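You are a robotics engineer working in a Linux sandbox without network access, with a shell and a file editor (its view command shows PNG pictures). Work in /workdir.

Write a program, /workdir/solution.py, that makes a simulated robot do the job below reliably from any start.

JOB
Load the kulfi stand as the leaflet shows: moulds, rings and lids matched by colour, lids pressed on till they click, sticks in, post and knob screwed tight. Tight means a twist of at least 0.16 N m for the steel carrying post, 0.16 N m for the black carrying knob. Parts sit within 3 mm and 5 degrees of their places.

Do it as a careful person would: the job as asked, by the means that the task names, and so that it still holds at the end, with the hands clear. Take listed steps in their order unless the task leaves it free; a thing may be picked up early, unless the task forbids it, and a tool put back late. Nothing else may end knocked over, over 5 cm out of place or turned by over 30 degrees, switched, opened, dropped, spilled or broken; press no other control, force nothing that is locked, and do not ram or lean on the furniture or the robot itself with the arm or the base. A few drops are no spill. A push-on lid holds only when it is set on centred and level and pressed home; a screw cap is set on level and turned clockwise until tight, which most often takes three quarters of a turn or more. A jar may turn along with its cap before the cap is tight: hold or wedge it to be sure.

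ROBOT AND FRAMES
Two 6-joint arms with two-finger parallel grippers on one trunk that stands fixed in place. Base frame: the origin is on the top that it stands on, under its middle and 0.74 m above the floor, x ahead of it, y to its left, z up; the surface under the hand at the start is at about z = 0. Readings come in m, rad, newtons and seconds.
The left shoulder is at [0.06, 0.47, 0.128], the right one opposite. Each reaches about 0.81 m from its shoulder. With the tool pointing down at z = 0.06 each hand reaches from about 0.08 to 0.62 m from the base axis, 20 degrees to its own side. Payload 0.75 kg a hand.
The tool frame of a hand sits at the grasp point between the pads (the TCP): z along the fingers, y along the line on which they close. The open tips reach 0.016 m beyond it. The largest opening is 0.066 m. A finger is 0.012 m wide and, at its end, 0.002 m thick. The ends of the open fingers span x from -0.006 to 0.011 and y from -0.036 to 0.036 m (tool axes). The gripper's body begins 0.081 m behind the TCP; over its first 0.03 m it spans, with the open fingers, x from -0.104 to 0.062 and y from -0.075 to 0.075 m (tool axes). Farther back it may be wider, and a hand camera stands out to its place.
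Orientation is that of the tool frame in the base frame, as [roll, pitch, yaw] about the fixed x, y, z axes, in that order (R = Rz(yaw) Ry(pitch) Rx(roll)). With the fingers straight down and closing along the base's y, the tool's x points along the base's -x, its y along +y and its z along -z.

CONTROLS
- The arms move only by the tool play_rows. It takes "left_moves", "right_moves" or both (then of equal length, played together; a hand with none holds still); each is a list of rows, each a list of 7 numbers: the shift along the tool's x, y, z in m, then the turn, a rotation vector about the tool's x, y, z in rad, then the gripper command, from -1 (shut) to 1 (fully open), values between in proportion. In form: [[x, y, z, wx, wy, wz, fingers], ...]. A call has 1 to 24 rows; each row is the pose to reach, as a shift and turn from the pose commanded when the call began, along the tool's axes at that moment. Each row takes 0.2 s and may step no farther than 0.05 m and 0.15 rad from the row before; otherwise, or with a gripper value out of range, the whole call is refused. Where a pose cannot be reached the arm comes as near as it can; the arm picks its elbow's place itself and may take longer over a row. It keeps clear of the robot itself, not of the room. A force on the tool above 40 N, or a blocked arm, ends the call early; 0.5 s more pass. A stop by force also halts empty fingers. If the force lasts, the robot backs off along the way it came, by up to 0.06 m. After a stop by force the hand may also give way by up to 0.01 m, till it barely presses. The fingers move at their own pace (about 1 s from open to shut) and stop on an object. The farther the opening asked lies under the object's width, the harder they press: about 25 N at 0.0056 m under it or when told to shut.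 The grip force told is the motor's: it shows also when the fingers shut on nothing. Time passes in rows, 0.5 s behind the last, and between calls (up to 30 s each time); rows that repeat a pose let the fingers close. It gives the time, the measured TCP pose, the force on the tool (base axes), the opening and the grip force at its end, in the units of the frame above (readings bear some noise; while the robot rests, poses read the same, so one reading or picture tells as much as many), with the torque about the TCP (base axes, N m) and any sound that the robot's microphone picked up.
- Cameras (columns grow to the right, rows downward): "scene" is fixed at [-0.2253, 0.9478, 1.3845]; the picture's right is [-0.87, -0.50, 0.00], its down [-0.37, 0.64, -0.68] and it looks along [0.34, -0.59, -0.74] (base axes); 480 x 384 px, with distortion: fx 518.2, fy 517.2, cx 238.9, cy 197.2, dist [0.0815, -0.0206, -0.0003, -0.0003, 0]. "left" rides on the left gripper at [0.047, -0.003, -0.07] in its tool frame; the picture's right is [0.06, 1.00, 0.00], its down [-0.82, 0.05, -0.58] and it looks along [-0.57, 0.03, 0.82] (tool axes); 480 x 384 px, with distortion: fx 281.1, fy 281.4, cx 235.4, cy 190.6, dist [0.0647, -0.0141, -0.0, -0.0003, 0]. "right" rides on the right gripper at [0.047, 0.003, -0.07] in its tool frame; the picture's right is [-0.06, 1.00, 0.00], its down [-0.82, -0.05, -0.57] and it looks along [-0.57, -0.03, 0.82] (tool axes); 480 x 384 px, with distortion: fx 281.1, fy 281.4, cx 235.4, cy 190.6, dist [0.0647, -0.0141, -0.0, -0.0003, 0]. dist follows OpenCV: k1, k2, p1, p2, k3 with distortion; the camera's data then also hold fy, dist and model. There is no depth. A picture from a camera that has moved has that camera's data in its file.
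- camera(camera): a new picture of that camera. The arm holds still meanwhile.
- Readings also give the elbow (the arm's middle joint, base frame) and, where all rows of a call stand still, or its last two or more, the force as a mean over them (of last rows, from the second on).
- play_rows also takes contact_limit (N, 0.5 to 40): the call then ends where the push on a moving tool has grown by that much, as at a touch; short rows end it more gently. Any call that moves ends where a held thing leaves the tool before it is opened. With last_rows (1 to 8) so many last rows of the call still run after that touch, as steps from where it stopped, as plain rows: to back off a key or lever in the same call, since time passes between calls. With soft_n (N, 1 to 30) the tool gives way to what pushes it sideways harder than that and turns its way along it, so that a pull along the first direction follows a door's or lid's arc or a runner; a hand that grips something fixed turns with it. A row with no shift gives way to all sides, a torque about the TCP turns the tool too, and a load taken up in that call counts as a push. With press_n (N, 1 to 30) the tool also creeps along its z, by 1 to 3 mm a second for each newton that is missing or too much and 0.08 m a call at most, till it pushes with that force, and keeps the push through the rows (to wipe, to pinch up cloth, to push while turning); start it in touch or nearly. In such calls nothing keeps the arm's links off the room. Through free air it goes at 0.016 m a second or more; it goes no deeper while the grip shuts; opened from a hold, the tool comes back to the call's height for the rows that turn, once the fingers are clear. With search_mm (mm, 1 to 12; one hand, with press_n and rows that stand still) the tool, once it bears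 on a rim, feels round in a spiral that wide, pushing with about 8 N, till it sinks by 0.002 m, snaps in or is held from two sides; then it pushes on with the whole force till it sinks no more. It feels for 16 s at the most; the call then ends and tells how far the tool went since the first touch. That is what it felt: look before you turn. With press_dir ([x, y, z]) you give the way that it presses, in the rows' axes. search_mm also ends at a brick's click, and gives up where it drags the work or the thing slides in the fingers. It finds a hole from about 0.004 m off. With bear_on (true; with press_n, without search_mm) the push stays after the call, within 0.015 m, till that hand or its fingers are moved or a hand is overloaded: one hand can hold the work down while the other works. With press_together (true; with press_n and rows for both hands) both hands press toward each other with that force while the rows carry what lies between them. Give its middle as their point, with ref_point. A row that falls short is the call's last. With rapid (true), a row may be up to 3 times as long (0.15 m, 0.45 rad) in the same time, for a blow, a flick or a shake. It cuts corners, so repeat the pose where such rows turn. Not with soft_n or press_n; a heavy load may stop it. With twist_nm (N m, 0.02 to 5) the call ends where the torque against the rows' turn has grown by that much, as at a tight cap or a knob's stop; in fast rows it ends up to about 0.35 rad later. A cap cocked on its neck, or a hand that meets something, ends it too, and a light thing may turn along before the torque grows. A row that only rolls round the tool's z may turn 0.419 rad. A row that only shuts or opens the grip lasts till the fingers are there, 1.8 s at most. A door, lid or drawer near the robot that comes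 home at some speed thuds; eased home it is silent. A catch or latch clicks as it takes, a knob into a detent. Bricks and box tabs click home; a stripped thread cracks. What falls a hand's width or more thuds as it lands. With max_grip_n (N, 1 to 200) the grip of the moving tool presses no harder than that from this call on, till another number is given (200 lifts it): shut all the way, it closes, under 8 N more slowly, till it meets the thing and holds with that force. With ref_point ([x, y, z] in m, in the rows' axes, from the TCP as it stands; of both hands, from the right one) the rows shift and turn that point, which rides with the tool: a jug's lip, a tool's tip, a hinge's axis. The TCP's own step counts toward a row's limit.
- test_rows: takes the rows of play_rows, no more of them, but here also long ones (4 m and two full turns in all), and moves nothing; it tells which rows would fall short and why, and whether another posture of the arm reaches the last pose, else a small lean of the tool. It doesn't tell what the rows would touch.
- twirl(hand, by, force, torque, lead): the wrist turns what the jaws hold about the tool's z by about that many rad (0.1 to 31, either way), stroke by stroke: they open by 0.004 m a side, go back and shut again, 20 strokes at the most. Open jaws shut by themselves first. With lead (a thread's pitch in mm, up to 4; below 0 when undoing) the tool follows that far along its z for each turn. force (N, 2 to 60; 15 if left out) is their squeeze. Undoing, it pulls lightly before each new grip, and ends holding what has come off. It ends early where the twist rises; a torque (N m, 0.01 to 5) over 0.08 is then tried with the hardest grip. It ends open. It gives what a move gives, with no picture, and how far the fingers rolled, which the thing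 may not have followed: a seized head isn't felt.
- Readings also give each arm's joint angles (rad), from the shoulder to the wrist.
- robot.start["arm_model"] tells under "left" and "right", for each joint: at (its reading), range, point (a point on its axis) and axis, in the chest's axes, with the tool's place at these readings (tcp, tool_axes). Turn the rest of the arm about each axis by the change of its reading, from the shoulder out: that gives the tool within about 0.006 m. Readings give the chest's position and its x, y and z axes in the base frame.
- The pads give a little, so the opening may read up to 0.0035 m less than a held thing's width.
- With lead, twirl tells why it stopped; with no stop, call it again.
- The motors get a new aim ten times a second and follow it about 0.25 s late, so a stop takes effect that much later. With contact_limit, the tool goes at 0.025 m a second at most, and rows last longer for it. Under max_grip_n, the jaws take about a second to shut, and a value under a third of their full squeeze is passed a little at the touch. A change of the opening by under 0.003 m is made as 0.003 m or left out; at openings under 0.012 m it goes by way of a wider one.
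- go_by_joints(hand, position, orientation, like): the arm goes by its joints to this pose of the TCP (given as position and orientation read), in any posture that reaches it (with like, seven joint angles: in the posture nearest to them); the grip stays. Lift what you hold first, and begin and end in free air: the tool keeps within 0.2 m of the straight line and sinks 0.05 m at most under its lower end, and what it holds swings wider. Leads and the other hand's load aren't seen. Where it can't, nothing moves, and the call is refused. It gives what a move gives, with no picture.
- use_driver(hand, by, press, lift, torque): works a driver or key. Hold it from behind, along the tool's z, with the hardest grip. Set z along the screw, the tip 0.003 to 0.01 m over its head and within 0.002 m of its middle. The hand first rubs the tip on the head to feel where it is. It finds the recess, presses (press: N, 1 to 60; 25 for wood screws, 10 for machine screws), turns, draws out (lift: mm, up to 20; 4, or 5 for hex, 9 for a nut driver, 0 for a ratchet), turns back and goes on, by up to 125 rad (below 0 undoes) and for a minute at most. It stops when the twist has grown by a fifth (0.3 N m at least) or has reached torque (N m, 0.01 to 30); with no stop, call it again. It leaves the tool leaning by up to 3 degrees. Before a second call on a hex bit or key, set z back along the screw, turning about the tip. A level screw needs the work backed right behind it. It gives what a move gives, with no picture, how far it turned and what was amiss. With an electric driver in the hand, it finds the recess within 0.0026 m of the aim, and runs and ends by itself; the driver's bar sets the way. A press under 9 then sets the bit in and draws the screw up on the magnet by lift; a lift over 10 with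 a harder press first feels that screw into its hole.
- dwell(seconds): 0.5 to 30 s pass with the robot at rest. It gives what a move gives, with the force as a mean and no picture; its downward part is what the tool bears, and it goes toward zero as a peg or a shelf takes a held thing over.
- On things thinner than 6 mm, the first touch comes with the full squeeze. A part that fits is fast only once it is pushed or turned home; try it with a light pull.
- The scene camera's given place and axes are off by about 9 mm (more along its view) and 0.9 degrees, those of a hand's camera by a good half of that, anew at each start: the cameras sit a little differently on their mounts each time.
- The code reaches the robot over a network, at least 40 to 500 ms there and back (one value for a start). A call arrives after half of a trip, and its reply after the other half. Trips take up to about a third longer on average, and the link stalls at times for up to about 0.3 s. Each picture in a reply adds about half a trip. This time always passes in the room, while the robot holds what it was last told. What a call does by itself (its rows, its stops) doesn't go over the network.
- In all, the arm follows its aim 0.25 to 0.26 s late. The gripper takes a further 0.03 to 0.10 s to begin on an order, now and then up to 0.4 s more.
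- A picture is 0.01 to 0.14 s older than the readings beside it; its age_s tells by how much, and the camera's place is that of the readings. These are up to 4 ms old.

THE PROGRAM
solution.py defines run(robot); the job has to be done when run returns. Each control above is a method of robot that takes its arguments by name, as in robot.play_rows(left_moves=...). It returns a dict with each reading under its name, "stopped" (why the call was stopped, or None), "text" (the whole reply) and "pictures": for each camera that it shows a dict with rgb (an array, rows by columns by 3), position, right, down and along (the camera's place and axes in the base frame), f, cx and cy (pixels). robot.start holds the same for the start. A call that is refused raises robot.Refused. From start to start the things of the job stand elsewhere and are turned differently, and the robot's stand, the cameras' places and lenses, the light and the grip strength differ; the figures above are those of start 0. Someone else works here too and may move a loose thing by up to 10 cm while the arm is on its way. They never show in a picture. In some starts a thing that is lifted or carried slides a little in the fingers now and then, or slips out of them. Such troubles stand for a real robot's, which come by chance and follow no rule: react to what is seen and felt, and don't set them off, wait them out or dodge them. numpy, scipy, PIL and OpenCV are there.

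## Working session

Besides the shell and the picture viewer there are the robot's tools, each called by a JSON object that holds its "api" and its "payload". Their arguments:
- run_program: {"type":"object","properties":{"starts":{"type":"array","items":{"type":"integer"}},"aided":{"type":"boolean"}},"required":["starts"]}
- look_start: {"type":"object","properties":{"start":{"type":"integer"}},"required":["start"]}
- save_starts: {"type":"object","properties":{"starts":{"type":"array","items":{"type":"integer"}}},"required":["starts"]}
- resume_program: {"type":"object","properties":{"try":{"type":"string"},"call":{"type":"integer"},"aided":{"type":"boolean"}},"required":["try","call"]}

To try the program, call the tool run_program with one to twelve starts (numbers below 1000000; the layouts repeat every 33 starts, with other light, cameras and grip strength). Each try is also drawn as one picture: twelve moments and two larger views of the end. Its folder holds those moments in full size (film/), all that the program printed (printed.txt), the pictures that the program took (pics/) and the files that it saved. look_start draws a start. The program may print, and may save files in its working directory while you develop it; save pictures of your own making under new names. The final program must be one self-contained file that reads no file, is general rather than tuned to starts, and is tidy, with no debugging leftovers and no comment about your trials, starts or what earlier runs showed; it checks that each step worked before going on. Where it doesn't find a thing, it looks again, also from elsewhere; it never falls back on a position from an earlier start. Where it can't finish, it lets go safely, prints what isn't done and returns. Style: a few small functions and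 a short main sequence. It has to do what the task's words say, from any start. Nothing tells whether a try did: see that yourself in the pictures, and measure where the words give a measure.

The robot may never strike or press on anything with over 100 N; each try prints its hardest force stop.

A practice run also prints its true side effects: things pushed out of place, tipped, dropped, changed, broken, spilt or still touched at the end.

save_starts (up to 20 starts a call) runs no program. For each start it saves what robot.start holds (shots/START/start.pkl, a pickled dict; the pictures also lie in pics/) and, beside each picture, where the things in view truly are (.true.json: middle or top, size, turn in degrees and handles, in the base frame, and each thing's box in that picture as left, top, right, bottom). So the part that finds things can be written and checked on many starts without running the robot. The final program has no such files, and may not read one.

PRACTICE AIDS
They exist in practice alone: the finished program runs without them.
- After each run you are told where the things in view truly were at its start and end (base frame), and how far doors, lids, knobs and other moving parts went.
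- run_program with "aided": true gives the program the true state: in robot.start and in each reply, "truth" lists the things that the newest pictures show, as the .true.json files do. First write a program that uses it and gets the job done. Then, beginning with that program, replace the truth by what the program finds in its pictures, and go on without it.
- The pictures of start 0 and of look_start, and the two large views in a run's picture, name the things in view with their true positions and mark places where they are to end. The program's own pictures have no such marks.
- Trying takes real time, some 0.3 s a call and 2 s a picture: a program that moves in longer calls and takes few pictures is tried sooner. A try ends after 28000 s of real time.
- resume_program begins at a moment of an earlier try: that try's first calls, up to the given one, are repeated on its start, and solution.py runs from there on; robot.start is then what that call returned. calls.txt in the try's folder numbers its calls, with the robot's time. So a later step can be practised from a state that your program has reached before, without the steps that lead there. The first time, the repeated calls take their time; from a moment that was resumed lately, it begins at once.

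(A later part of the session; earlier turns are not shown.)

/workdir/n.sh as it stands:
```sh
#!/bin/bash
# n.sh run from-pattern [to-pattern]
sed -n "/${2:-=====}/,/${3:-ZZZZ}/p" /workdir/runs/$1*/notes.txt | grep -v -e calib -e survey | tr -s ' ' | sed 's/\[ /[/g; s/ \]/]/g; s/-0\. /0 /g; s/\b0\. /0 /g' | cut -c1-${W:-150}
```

```bash
cd /workdir; for d in runs/027*; do echo $d $(tail -1 $d/notes.txt) $(stat -c %y $d/notes.txt | cut -c12-19); done; grep -h -A0 TROUBLE runs/027_start111/notes.txt; W=220 ./n.sh 027_start111 "CHECKPOINT Lid" | head -110
```

```text
runs/027_start102 871 END real 1795 cpu 150 17:50:30
runs/027_start108 1084 END real 2400 cpu 160 17:59:52
runs/027_start111 391 END real 844 cpu 78 17:34:18
runs/027_start114 745 END real 1361 cpu 116 17:43:20
runs/027_start115 1118 END real 2475 cpu 156 18:01:57
runs/027_start116 1053 END real 2213 cpu 165 17:56:46
runs/027_start120 973 END real 2123 cpu 146 17:55:39
runs/027_start121 810 END real 1726 cpu 127 17:48:41
runs/027_start123 749 END real 1570 cpu 153 17:46:22
runs/027_start127 780 END real 1791 cpu 135 17:49:43
runs/027_start129 792 END real 1807 cpu 118 17:50:21
runs/027_start130 799 END real 1731 cpu 147 17:49:34
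 242 TROUBLE it did not go in
--
 257 TROUBLE it did not go in
--
 269 TROUBLE it did not go in
--
 299 TROUBLE the right hand met something or lost its load
--
 317 TROUBLE the right hand met something or lost its load
--
 335 TROUBLE the right hand met something or lost its load
--
 353 TROUBLE the right hand met something or lost its load
--
 371 TROUBLE the right hand met something or lost its load
--
 389 TROUBLE the right hand met something or lost its load
 219 CHECKPOINT Lid
 219 ===== blue lid clock None real 474 cpu 46
 222 measure blue lid 53 0.95 [-0.5 0.9 -0.5 0 0 -0.] [0.2675 -0.2491 -0.0005]
 222 plan blue lid 1.139 lean 0.7 turn -0.3
 224 measure blue lid 56 1.0 [0.9 1.6 0.7 0 0 0.] [0.2684 -0.2475 0.0002]
 228 settle take [1. 0.5 0.7]
 229 grip 0.0477 32.5
 232 in hand blue lid 1 39 1.0 [-1.1 0.2 2.1 0.5 7.7 0.] w 0.0477
 232 measure blue mould 84 0.86 [-0.4 -0.4 -0.7 0 0 0.] [0.3118 0.1715 0.008]
 235 in hand blue lid 1 27 1.0 [0 0 -0.1 2.4 -4.6 -0.] w 0.0477
 235 measure blue mould 127 0.77 [-0.4 -0.4 -0.6 0 0 0.] [0.3118 0.1715 0.0081]
 238 settle bring [0.2 0 0.] 9.7
 239 sink [1.4 1.7 7.5] z 105.0 [-4. -9.7 2.3]
 240 sink [1.6 2.7 9.4] z 105.5 [0.8 1.1 5.5]
 242 TROUBLE it did not go in
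 242 ===== blue lid clock 418.9 real 523 cpu 49
 244 in hand blue lid 1 37 0.95 [0.1 0 0.1 1.6 9.4 0.] w 0.0477
 244 measure blue mould 89 0.91 [-0.8 -0.1 -1. 0 0 0.] [0.3121 0.1719 0.0077]
 247 in hand blue lid 1 29 1.0 [-0.1 0 0 -1.3 1.3 -0.] w 0.0477
 247 measure blue mould 133 0.76 [-0.6 -0.3 -0.7 0 0 0.] [0.3119 0.1717 0.008]
 253 settle bring [0.6 0.7 0.] 8.9
 254 sink [0.3 2.2 7.2] z 104.8 [-0.8 -1.4 3.1]
 255 sink [0.4 2.3 8.] z 104.1 [-2.9 -4.5 3.3]
 257 TROUBLE it did not go in
 257 ===== blue lid clock 439.0 real 550 cpu 50
 259 in hand blue lid 4 35 0.88 [0.1 -0.2 -0.4 3.9 32.2 -0.] w 0.0468
 259 measure blue mould 89 0.89 [-0.7 -0.1 -0.8 0 0 0.] [0.3121 0.1719 0.0079]
 262 in hand blue lid 1 27 0.96 [-0.7 0 0.1 -0.7 5.9 0.] w 0.0468
 262 measure blue mould 123 0.75 [-0.5 -0.2 -0.6 0 0 0.] [0.312 0.1717 0.0081]
 265 settle bring [-0.1 0.1 0.] 15.1
 266 sink [0.8 1.4 7.3] z 104.9 [0.8 -0.9 3.6]
 267 sink [0.8 2. 7.5] z 103.6 [-4.1 -8.9 4.4]
 269 TROUBLE it did not go in
 269 ===== blue lid clock 456.0 real 575 cpu 51
 271 in hand blue lid 8 34 0.87 [1.6 -0.1 -0.5 4.4 37.7 0.] w 0.0468
 271 measure blue mould 87 0.92 [-0.4 0.1 -0.2 0 0 -0.] [0.3123 0.1716 0.0085]
 274 in hand blue lid 1 26 0.9 [-0.8 0 0.3 0.5 11. -0.] w 0.0468
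 274 measure blue mould 123 0.7 [-0.5 0 -0.4 0 0 -0.] [0.3122 0.1716 0.0083]
 275 settle bring [-0.1 -0.3 0.] 4.0
 276 sink [-0.8 -0.3 -0.4] z 97.2 [-0.4 -0.2 2.2]
 277 press [310.2 169. 114.8] [-2.8 -4.6 4.3]
 278 press [310.1 169.7 114.3] [-0.9 -4.5 8.2]
 279 ! play_rows None {'heard': 'snap'}
 279 press [310.5 169.6 113.5] [-0.8 -0.8 11.5]
 279 release [0 0 -0.2] vs nominal [-1.2 -1. -0.2]
 282 ===== green lid clock 474.3 real 599 cpu 52
 284 measure green lid 56 1.0 [0 3.2 -0.7 0 0 -0.] [0.115 0.0652 -0.0007]
 284 plan green lid 16.3588 lean 0.85 turn 1.5
 284 plan green lid 16.3422 lean 0.85 turn 1.5
 287 measure green lid 56 1.0 [-3.3 -3.9 1.2 0 0 0.] [0.1117 0.0614 0.0005]
 290 ! play_rows stopped in row 1 (right hand): the force on the tool passed its limit at 43 N (the readings are from after the stop); the commanded pose is now the measured one {}
 293 ! play_rows stopped in row 1 (right hand): the force on the tool passed its limit at 42 N (the readings are from after the stop); the commanded pose is now the measured one {}
 297 ! play_rows stopped in row 1 (right hand): the force on the tool passed its limit at 40 N (the readings are from after the stop); the commanded pose is now the measured one {}
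 299 ! play_rows stopped in row 10 (right hand): the force on the tool passed its limit at 44 N (the readings are from after the stop); the commanded pose is now the measured one {}
 299 TROUBLE the right hand met something or lost its load
 299 ===== green lid clock 503.9 real 635 cpu 56
 302 measure green lid 56 1.0 [2.7 3.7 -0.9 0 0 0.] [0.1144 0.065 -0.0004]
 302 plan green lid 15.9922 lean 0.85 turn 1.5
 302 plan green lid 15.9755 lean 0.85 turn 1.5
 305 measure green lid 56 1.0 [-2.5 -3.8 0.8 0 0 -0.] [0.1119 0.0612 0.0004]
 308 ! play_rows stopped in row 1 (right hand): the force on the tool passed its limit at 42 N (the readings are from after the stop); the commanded pose is now the measured one {}
 311 ! play_rows stopped in row 1 (right hand): the force on the tool passed its limit at 42 N (the readings are from after the stop); the commanded pose is now the measured one {}
 315 ! play_rows stopped in row 1 (right hand): the force on the tool passed its limit at 43 N (the readings are from after the stop); the commanded pose is now the measured one {}
 317 ! play_rows stopped in row 9 (right hand): the force on the tool passed its limit at 48 N (the readings are from after the stop); the commanded pose is now the measured one {}
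 317 TROUBLE the right hand met something or lost its load
 317 ===== green lid clock 538.0 real 675 cpu 61
 320 measure green lid 56 1.0 [2.9 4.1 -0.9 0 0 -0.] [0.1148 0.0654 -0.0005]
 320 plan green lid 16.2832 lean 0.85 turn 1.5
 320 plan green lid 16.2665 lean 0.85 turn 1.5
 323 measure green lid 56 1.0 [-3. -4.3 1. 0 0 -0.] [0.1118 0.0611 0.0005]
 326 ! play_rows stopped in row 1 (right hand): the force on the tool passed its limit at 40 N (the readings are from after the stop); the commanded pose is now the measured one {}
 333 ! play_rows stopped in row 1 (right hand): the force on the tool passed its limit at 40 N (the readings are from after the stop); the commanded pose is now the measured one {}
 335 ! play_rows stopped in row 10 (right hand): the force on the tool passed its limit at 40 N (the readings are from after the stop); the commanded pose is now the measured one {}
 335 TROUBLE the right hand met something or lost its load
 335 ===== green lid clock 572.6 real 718 cpu 65
 338 measure green lid 56 1.0 [2.7 4.3 -1.2 0 0 0.] [0.1146 0.0654 -0.0007]
 338 plan green lid 16.1515 lean 0.85 turn 1.5
 338 plan green lid 16.1348 lean 0.85 turn 1.5
 341 measure green lid 56 1.0 [-2.8 -4.3 1. 0 0 -0.] [0.1118 0.0611 0.0003]
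 344 ! play_rows stopped in row 1 (right hand): the force on the tool passed its limit at 41 N (the readings are from after the stop); the commanded pose is now the measured one {}
 347 ! play_rows stopped in row 1 (right hand): the force on the tool passed its limit at 45 N (the readings are from after the stop); the commanded pose is now the measured one {}
 350 ! play_rows stopped in row 1 (right hand): the force on the tool passed its limit at 42 N (the readings are from after the stop); the commanded pose is now the measured one {}
 353 ! play_rows stopped in row 7 (right hand): the force on the tool passed its limit at 47 N (the readings are from after the stop); the commanded pose is now the measured one {}
 353 TROUBLE the right hand met something or lost its load
 353 ===== green lid clock 606.1 real 757 cpu 70
 356 measure green lid 56 1.0 [3.1 4.6 -0.9 0 0 0.] [0.1149 0.0657 -0.0006]
 356 plan green lid 16.4294 lean 0.85 turn 1.5
 356 plan green lid 16.4128 lean 0.85 turn 1.5
 359 measure green lid 56 1.0 [-3.1 -4.4 1. 0 0 0.] [0.1118 0.0614 0.0004]
 362 ! play_rows stopped in row 1 (right hand): the force on the tool passed its limit at 41 N (the readings are from after the stop); the commanded pose is now the measured one {}
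 365 ! play_rows stopped in row 1 (right hand): the force on the tool passed its limit at 40 N (the readings are from after the stop); the commanded pose is now the measured one {}
 369 ! play_rows stopped in row 1 (right hand): the force on the tool passed its limit at 51 N (the readings are from after the stop); the commanded pose is now the measured one {}
 371 ! play_rows stopped in row 9 (right hand): the force on the tool passed its limit at 40 N (the readings are from after the stop); the commanded pose is now the measured one {}
 371 TROUBLE the right hand met something or lost its load
 371 ===== green lid clock 640.2 real 796 cpu 74
 374 measure green lid 56 1.0 [2.8 3.6 -0.8 0 0 -0.] [0.1146 0.065 -0.0005]
 374 plan green lid 16.0617 lean 0.85 turn 1.5
 374 plan green lid 16.045 lean 0.85 turn 1.5
 377 measure green lid 56 1.0 [-2.9 -3.6 0.8 0 0 -0.] [0.1117 0.0613 0.0004]
 380 ! play_rows stopped in row 1 (right hand): the force on the tool passed its limit at 41 N (the readings are from after the stop); the commanded pose is now the measured one {}
 383 ! play_rows stopped in row 1 (right hand): the force on the tool passed its limit at 50 N (the readings are from after the stop); the commanded pose is now the measured one {}
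 386 ! play_rows stopped in row 1 (right hand): the force on the tool passed its limit at 40 N (the readings are from after the stop); the commanded pose is now the measured one {}
 389 ! play_rows stopped in row 6 (right hand): the force on the tool passed its limit at 47 N (the readings are from after the stop); the commanded pose is now the measured one {}
 389 TROUBLE the right hand met something or lost its load
 391 END real 844 cpu 78
```

View /workdir/runs/027_start111/film.png

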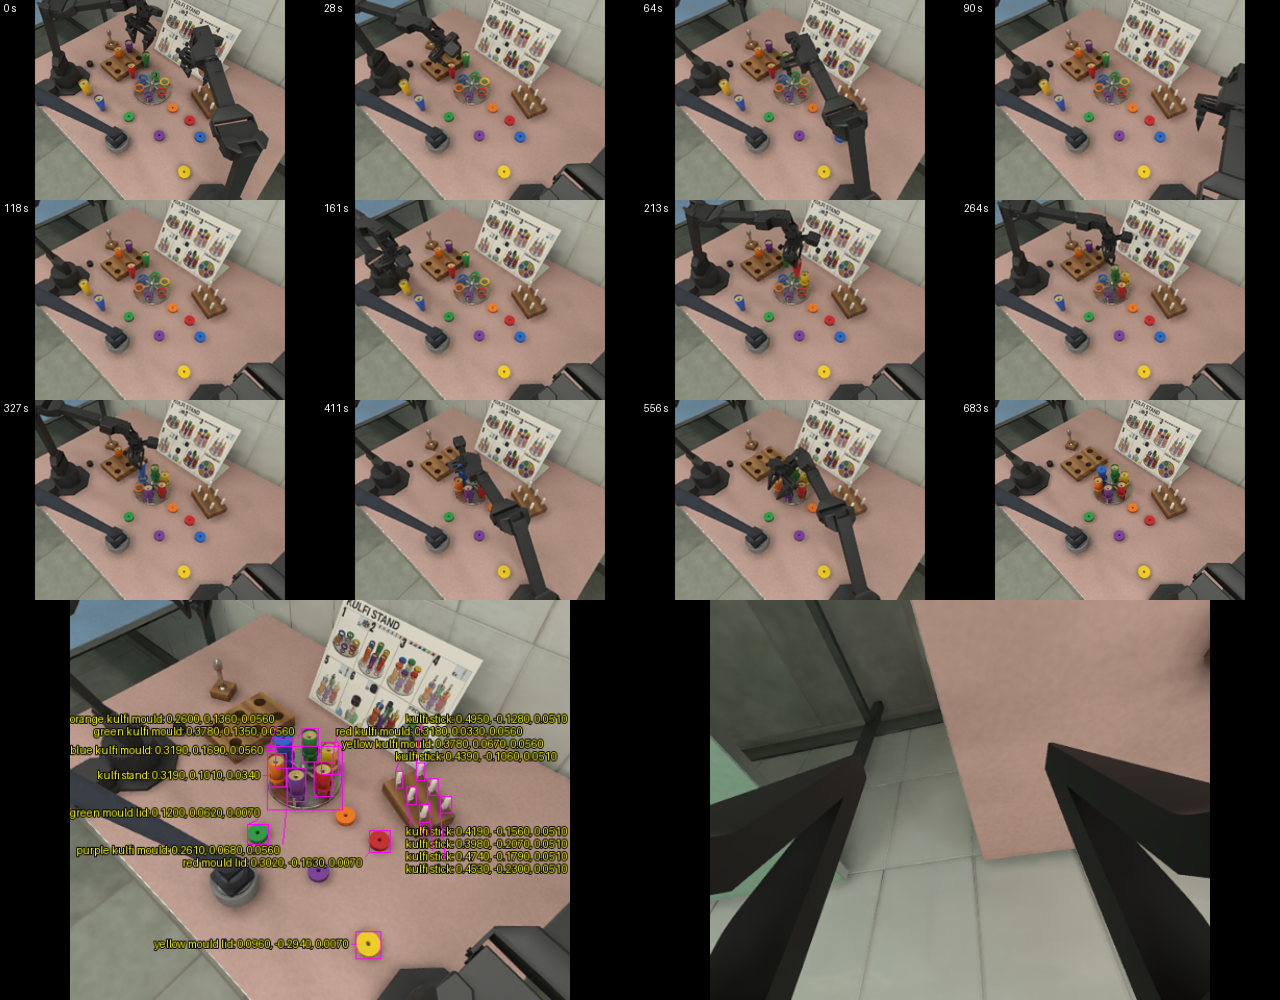

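```bash
cd /workdir; W=200 ./n.sh 027_start114 "CHECKPOINT Post" | head -90
```

```text
 598 CHECKPOINT Post
 598 ===== post clock None real 1105 cpu 88
 601 measure post 43 0.9 [1.7 -1.8 0.7 0 0 -0.] [0.4707 0.3442 0.0052]
 601 plan post 0.75 lean 0.5 turn -0.0
 603 measure post 37 0.77 [1.6 -0.5 -0.3 0 0 -0.] [0.4723 0.3437 0.005]
 606 settle take [-0.3 -1.2 0.5]
 607 grip 0.0248 33.2
 610 in hand post 8 20 0.56 [-0.4 0.1 1.2 -0.6 39.6 0.] w 0.0248
 610 stand True 1 168 0.46 [-1. -0.2 -0.3 -0.3 -0.1 -4.1] [0.3777 -0.0647 -0.0003] yaw -1.6
 613 in hand post 8 29 0.71 [0.2 -0.1 0.4 -4. -29.1 -0.] w 0.0248
 616 in hand post 8 30 0.59 [1.7 0 -0.6 -3.8 -16.4 -0.] w 0.0248
 619 in hand post 8 34 0.58 [3.2 0.1 -1.3 -0.7 -21.3 -0.] w 0.0248
 619 stand True 1 246 0.42 [-0.3 -0.1 -0.7 -0.3 -0.1 -5.] [0.3777 -0.0644 -0.0007] yaw -1.605
 625 settle bring [0.3 -1. 0.] -2.2
 626 sink [0.4 -1. 3.8] z 67.7 [-3.8 6.6 3.2]
 627 sink [1.5 -2.3 5.4] z 67.8 [1.7 -1.8 9.2]
 629 TROUBLE it did not go in
 629 ===== post clock 942.0 real 1172 cpu 96
 631 in hand post 8 28 0.41 [2.7 0.3 -0.9 -8.3 -17.1 -0.] w 0.0248
 631 stand True 1 168 0.46 [0.3 0.1 -0.2 -0.2 -0.2 4.2] [0.3777 -0.0646 -0.0002] yaw -1.601
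 634 in hand post 8 38 0.51 [1.4 0 -0.5 -3.8 -19.9 -0.] w 0.0248
 637 in hand post 8 39 0.51 [2.3 0.1 -1.1 11.5 -11.4 0.] w 0.0248
 640 in hand post 8 40 0.52 [-2.1 -0.6 1. -17.8 13. 0.] w 0.0248
 640 stand True 1 288 0.48 [0.3 0.3 -0.4 -0.3 -0.5 -1.4] [0.378 -0.0649 -0.0004] yaw -1.603
 644 settle bring [0.3 0 0.] 12.2
 645 sink [-1.5 1.9 -3.2] z 61.0 [-6. 10.4 -3.5]
 646 sink [-1.2 1.5 3.8] z 62.0 [-3.5 5.4 -1.8]
 649 CHECKPOINT post_on
 649 screw left 0.55 1.6
 649 screw right 0.0 5.4
 652 stand True 1 159 0.44 [0.3 0.3 -0.1 -0.1 0.3 2.4] [0.3783 -0.0652 -0.0001] yaw -1.6
 655 stand True 1 135 0.49 [0.6 -1.4 -0.1 -0.1 -0.3 1.4] [0.3769 -0.0657 -0.0001] yaw -1.599
 658 settle grip_in_place [0.5 -0.4 0.1]
 660 grip 0.0 26.2
 663 TROUBLE the fingers missed it
 663 CHECKPOINT post_on
 663 screw left 0.55 1.6
 663 screw right 0.0 5.4
 666 stand True 1 158 0.43 [-0.5 1.3 0 0 0.3 -2.3] [0.3781 -0.0653 -0.] yaw -1.601
 669 stand True 1 145 0.5 [0.7 -1.4 0 -0.3 -0.3 3.2] [0.3767 -0.0659 0.] yaw -1.598
 676 settle grip_in_place [0.6 0 2.3]
 678 grip 0.0 21.5
 681 TROUBLE the fingers missed it
 681 CHECKPOINT post_on
 681 screw left 0.55 1.6
 681 screw right 0.0 5.4
 684 stand True 1 154 0.41 [-0.8 1.2 -0.2 0 0.2 -3.1] [0.3779 -0.0652 -0.0002] yaw -1.601
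 687 stand True 1 150 0.5 [0.7 -1.2 0 -0.2 -0.2 3.2] [0.3767 -0.0659 -0.] yaw -1.598
 692 settle grip_in_place [0.2 0.2 0.6]
 694 grip 0.0 22.9
 697 TROUBLE the fingers missed it
 697 CHECKPOINT post_on
 697 screw left 0.55 1.6
 697 screw right 0.0 5.4
 700 stand True 1 155 0.41 [-0.7 1.3 -0.1 -0.1 0.2 -3.] [0.378 -0.0652 -0.0001] yaw -1.601
 703 stand True 1 136 0.47 [0.6 -1.2 -0.2 -0.1 -0.3 2.8] [0.3767 -0.0658 -0.0002] yaw -1.598
 705 settle grip_in_place [-0.9 -0.2 -0.1]
 707 grip 0.0 21.2
 710 TROUBLE the fingers missed it
 710 CHECKPOINT post_on
 710 screw left 0.55 1.6
 710 screw right 0.0 5.4
 713 stand True 1 158 0.42 [-0.5 1.2 -0.1 0 0.2 -2.6] [0.3779 -0.0653 -0.0001] yaw -1.601
 716 stand True 1 141 0.51 [0.5 -1. 0 -0.1 -0.3 1.8] [0.3769 -0.0658 -0.] yaw -1.599
 724 settle grip_in_place [-1.2 0.5 0.3]
 726 grip 0.0 23.2
 729 TROUBLE the fingers missed it
 729 CHECKPOINT post_on
 729 screw left 0.55 1.6
 729 screw right 0.0 5.4
 732 stand True 1 160 0.43 [-0.8 1.1 -0.1 0.1 0.2 -1.7] [0.3781 -0.065 -0.0001] yaw -1.601
 735 stand True 1 135 0.48 [0.9 -1.3 -0.2 -0.1 -0.2 2.8] [0.3767 -0.0659 -0.0002] yaw -1.598
 738 settle grip_in_place [-0.7 -0.3 0.8]
 740 grip 0.0 24.2
 743 TROUBLE the fingers missed it
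 745 END real 1361 cpu 116
```

View /workdir/runs/027_start114/film.png

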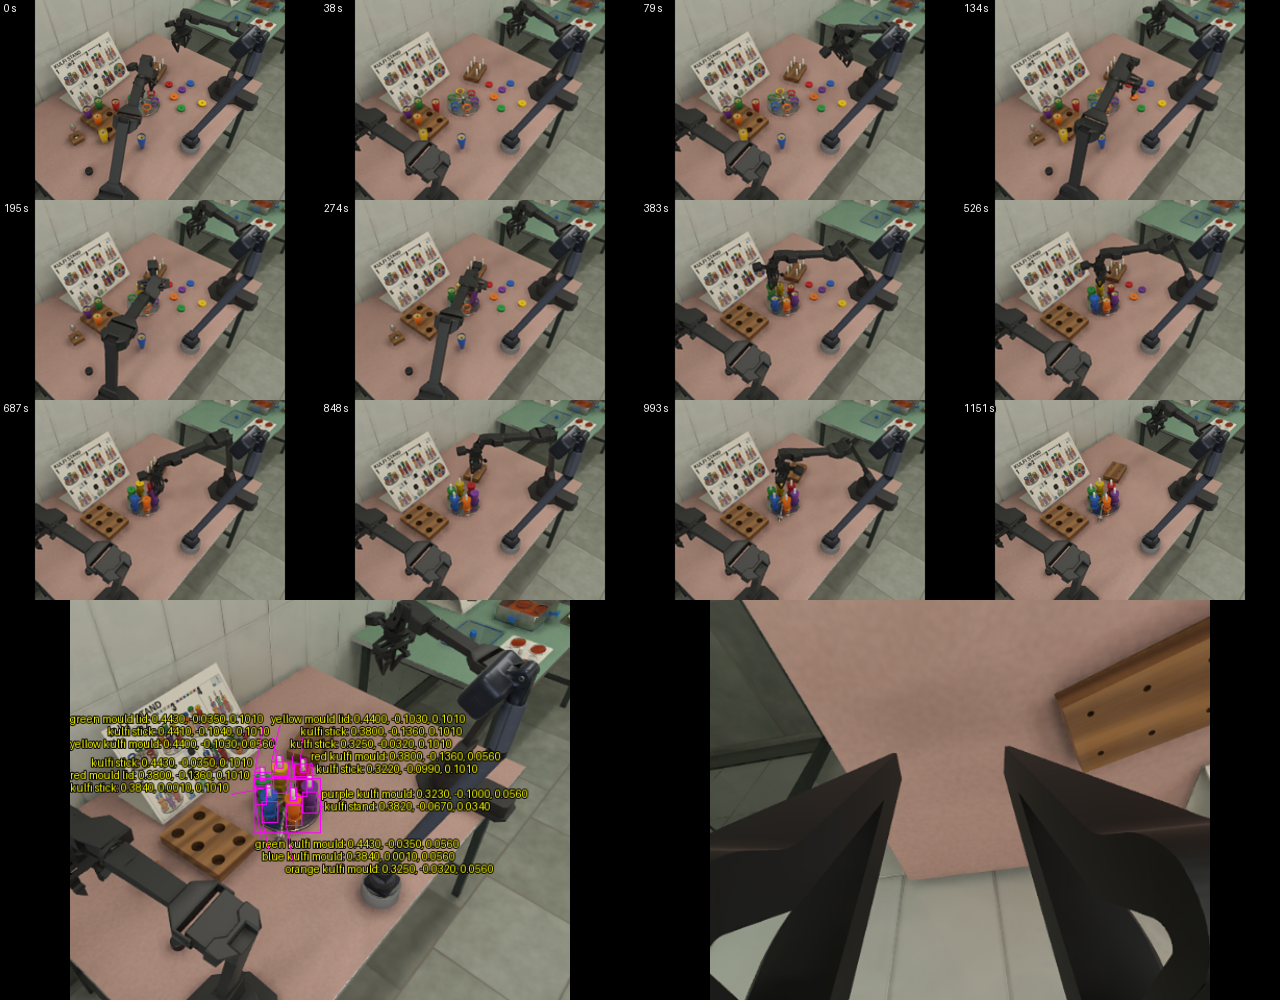

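```bash
cd /workdir; ls; wc -l src/*.py; cat build.sh
```

```text
build.sh
cal.py
chain.py
col.py
det.py
drift.py
e2.py
errfit.py
errmod.py
ex
fing.py
fr.py
fr2.py
fr3.py
geo.py
kp.py
lay.py
lib.py
mock.py
mock2.py
mont.py
n.sh
ov.py
pics
replay.py
rp.py
rp3.py
runs
sf.py
shots
show.py
shp.py
solution.py
src
src_021
src_025
src_026
standfit.py
start0
t1.py
t2.py
t3.py
t4.py
tab.py
v
   83 src/a_head.py
  241 src/b_arm.py
  205 src/c_vis.py
  173 src/d_stand.py
  110 src/dev.py
  146 src/e_parts.py
  116 src/f_plan.py
  120 src/g_work.py
  189 src/h_carry.py
  213 src/i_put.py
   48 src/m_main.py
 1644 total
#!/bin/bash
# usage: build.sh [dev main]; without one: the final program
cd /workdir
cat src/[a-c]_*.py src/[d-w]_*.py src/dev.py > lib.py
if [ -n "$1" ]; then cat lib.py $1 > solution.py; else cat src/[a-w]_*.py > solution.py; fi
python3 -c "import solution"; python3 -m pyflakes solution.py 2>/dev/null | head
```

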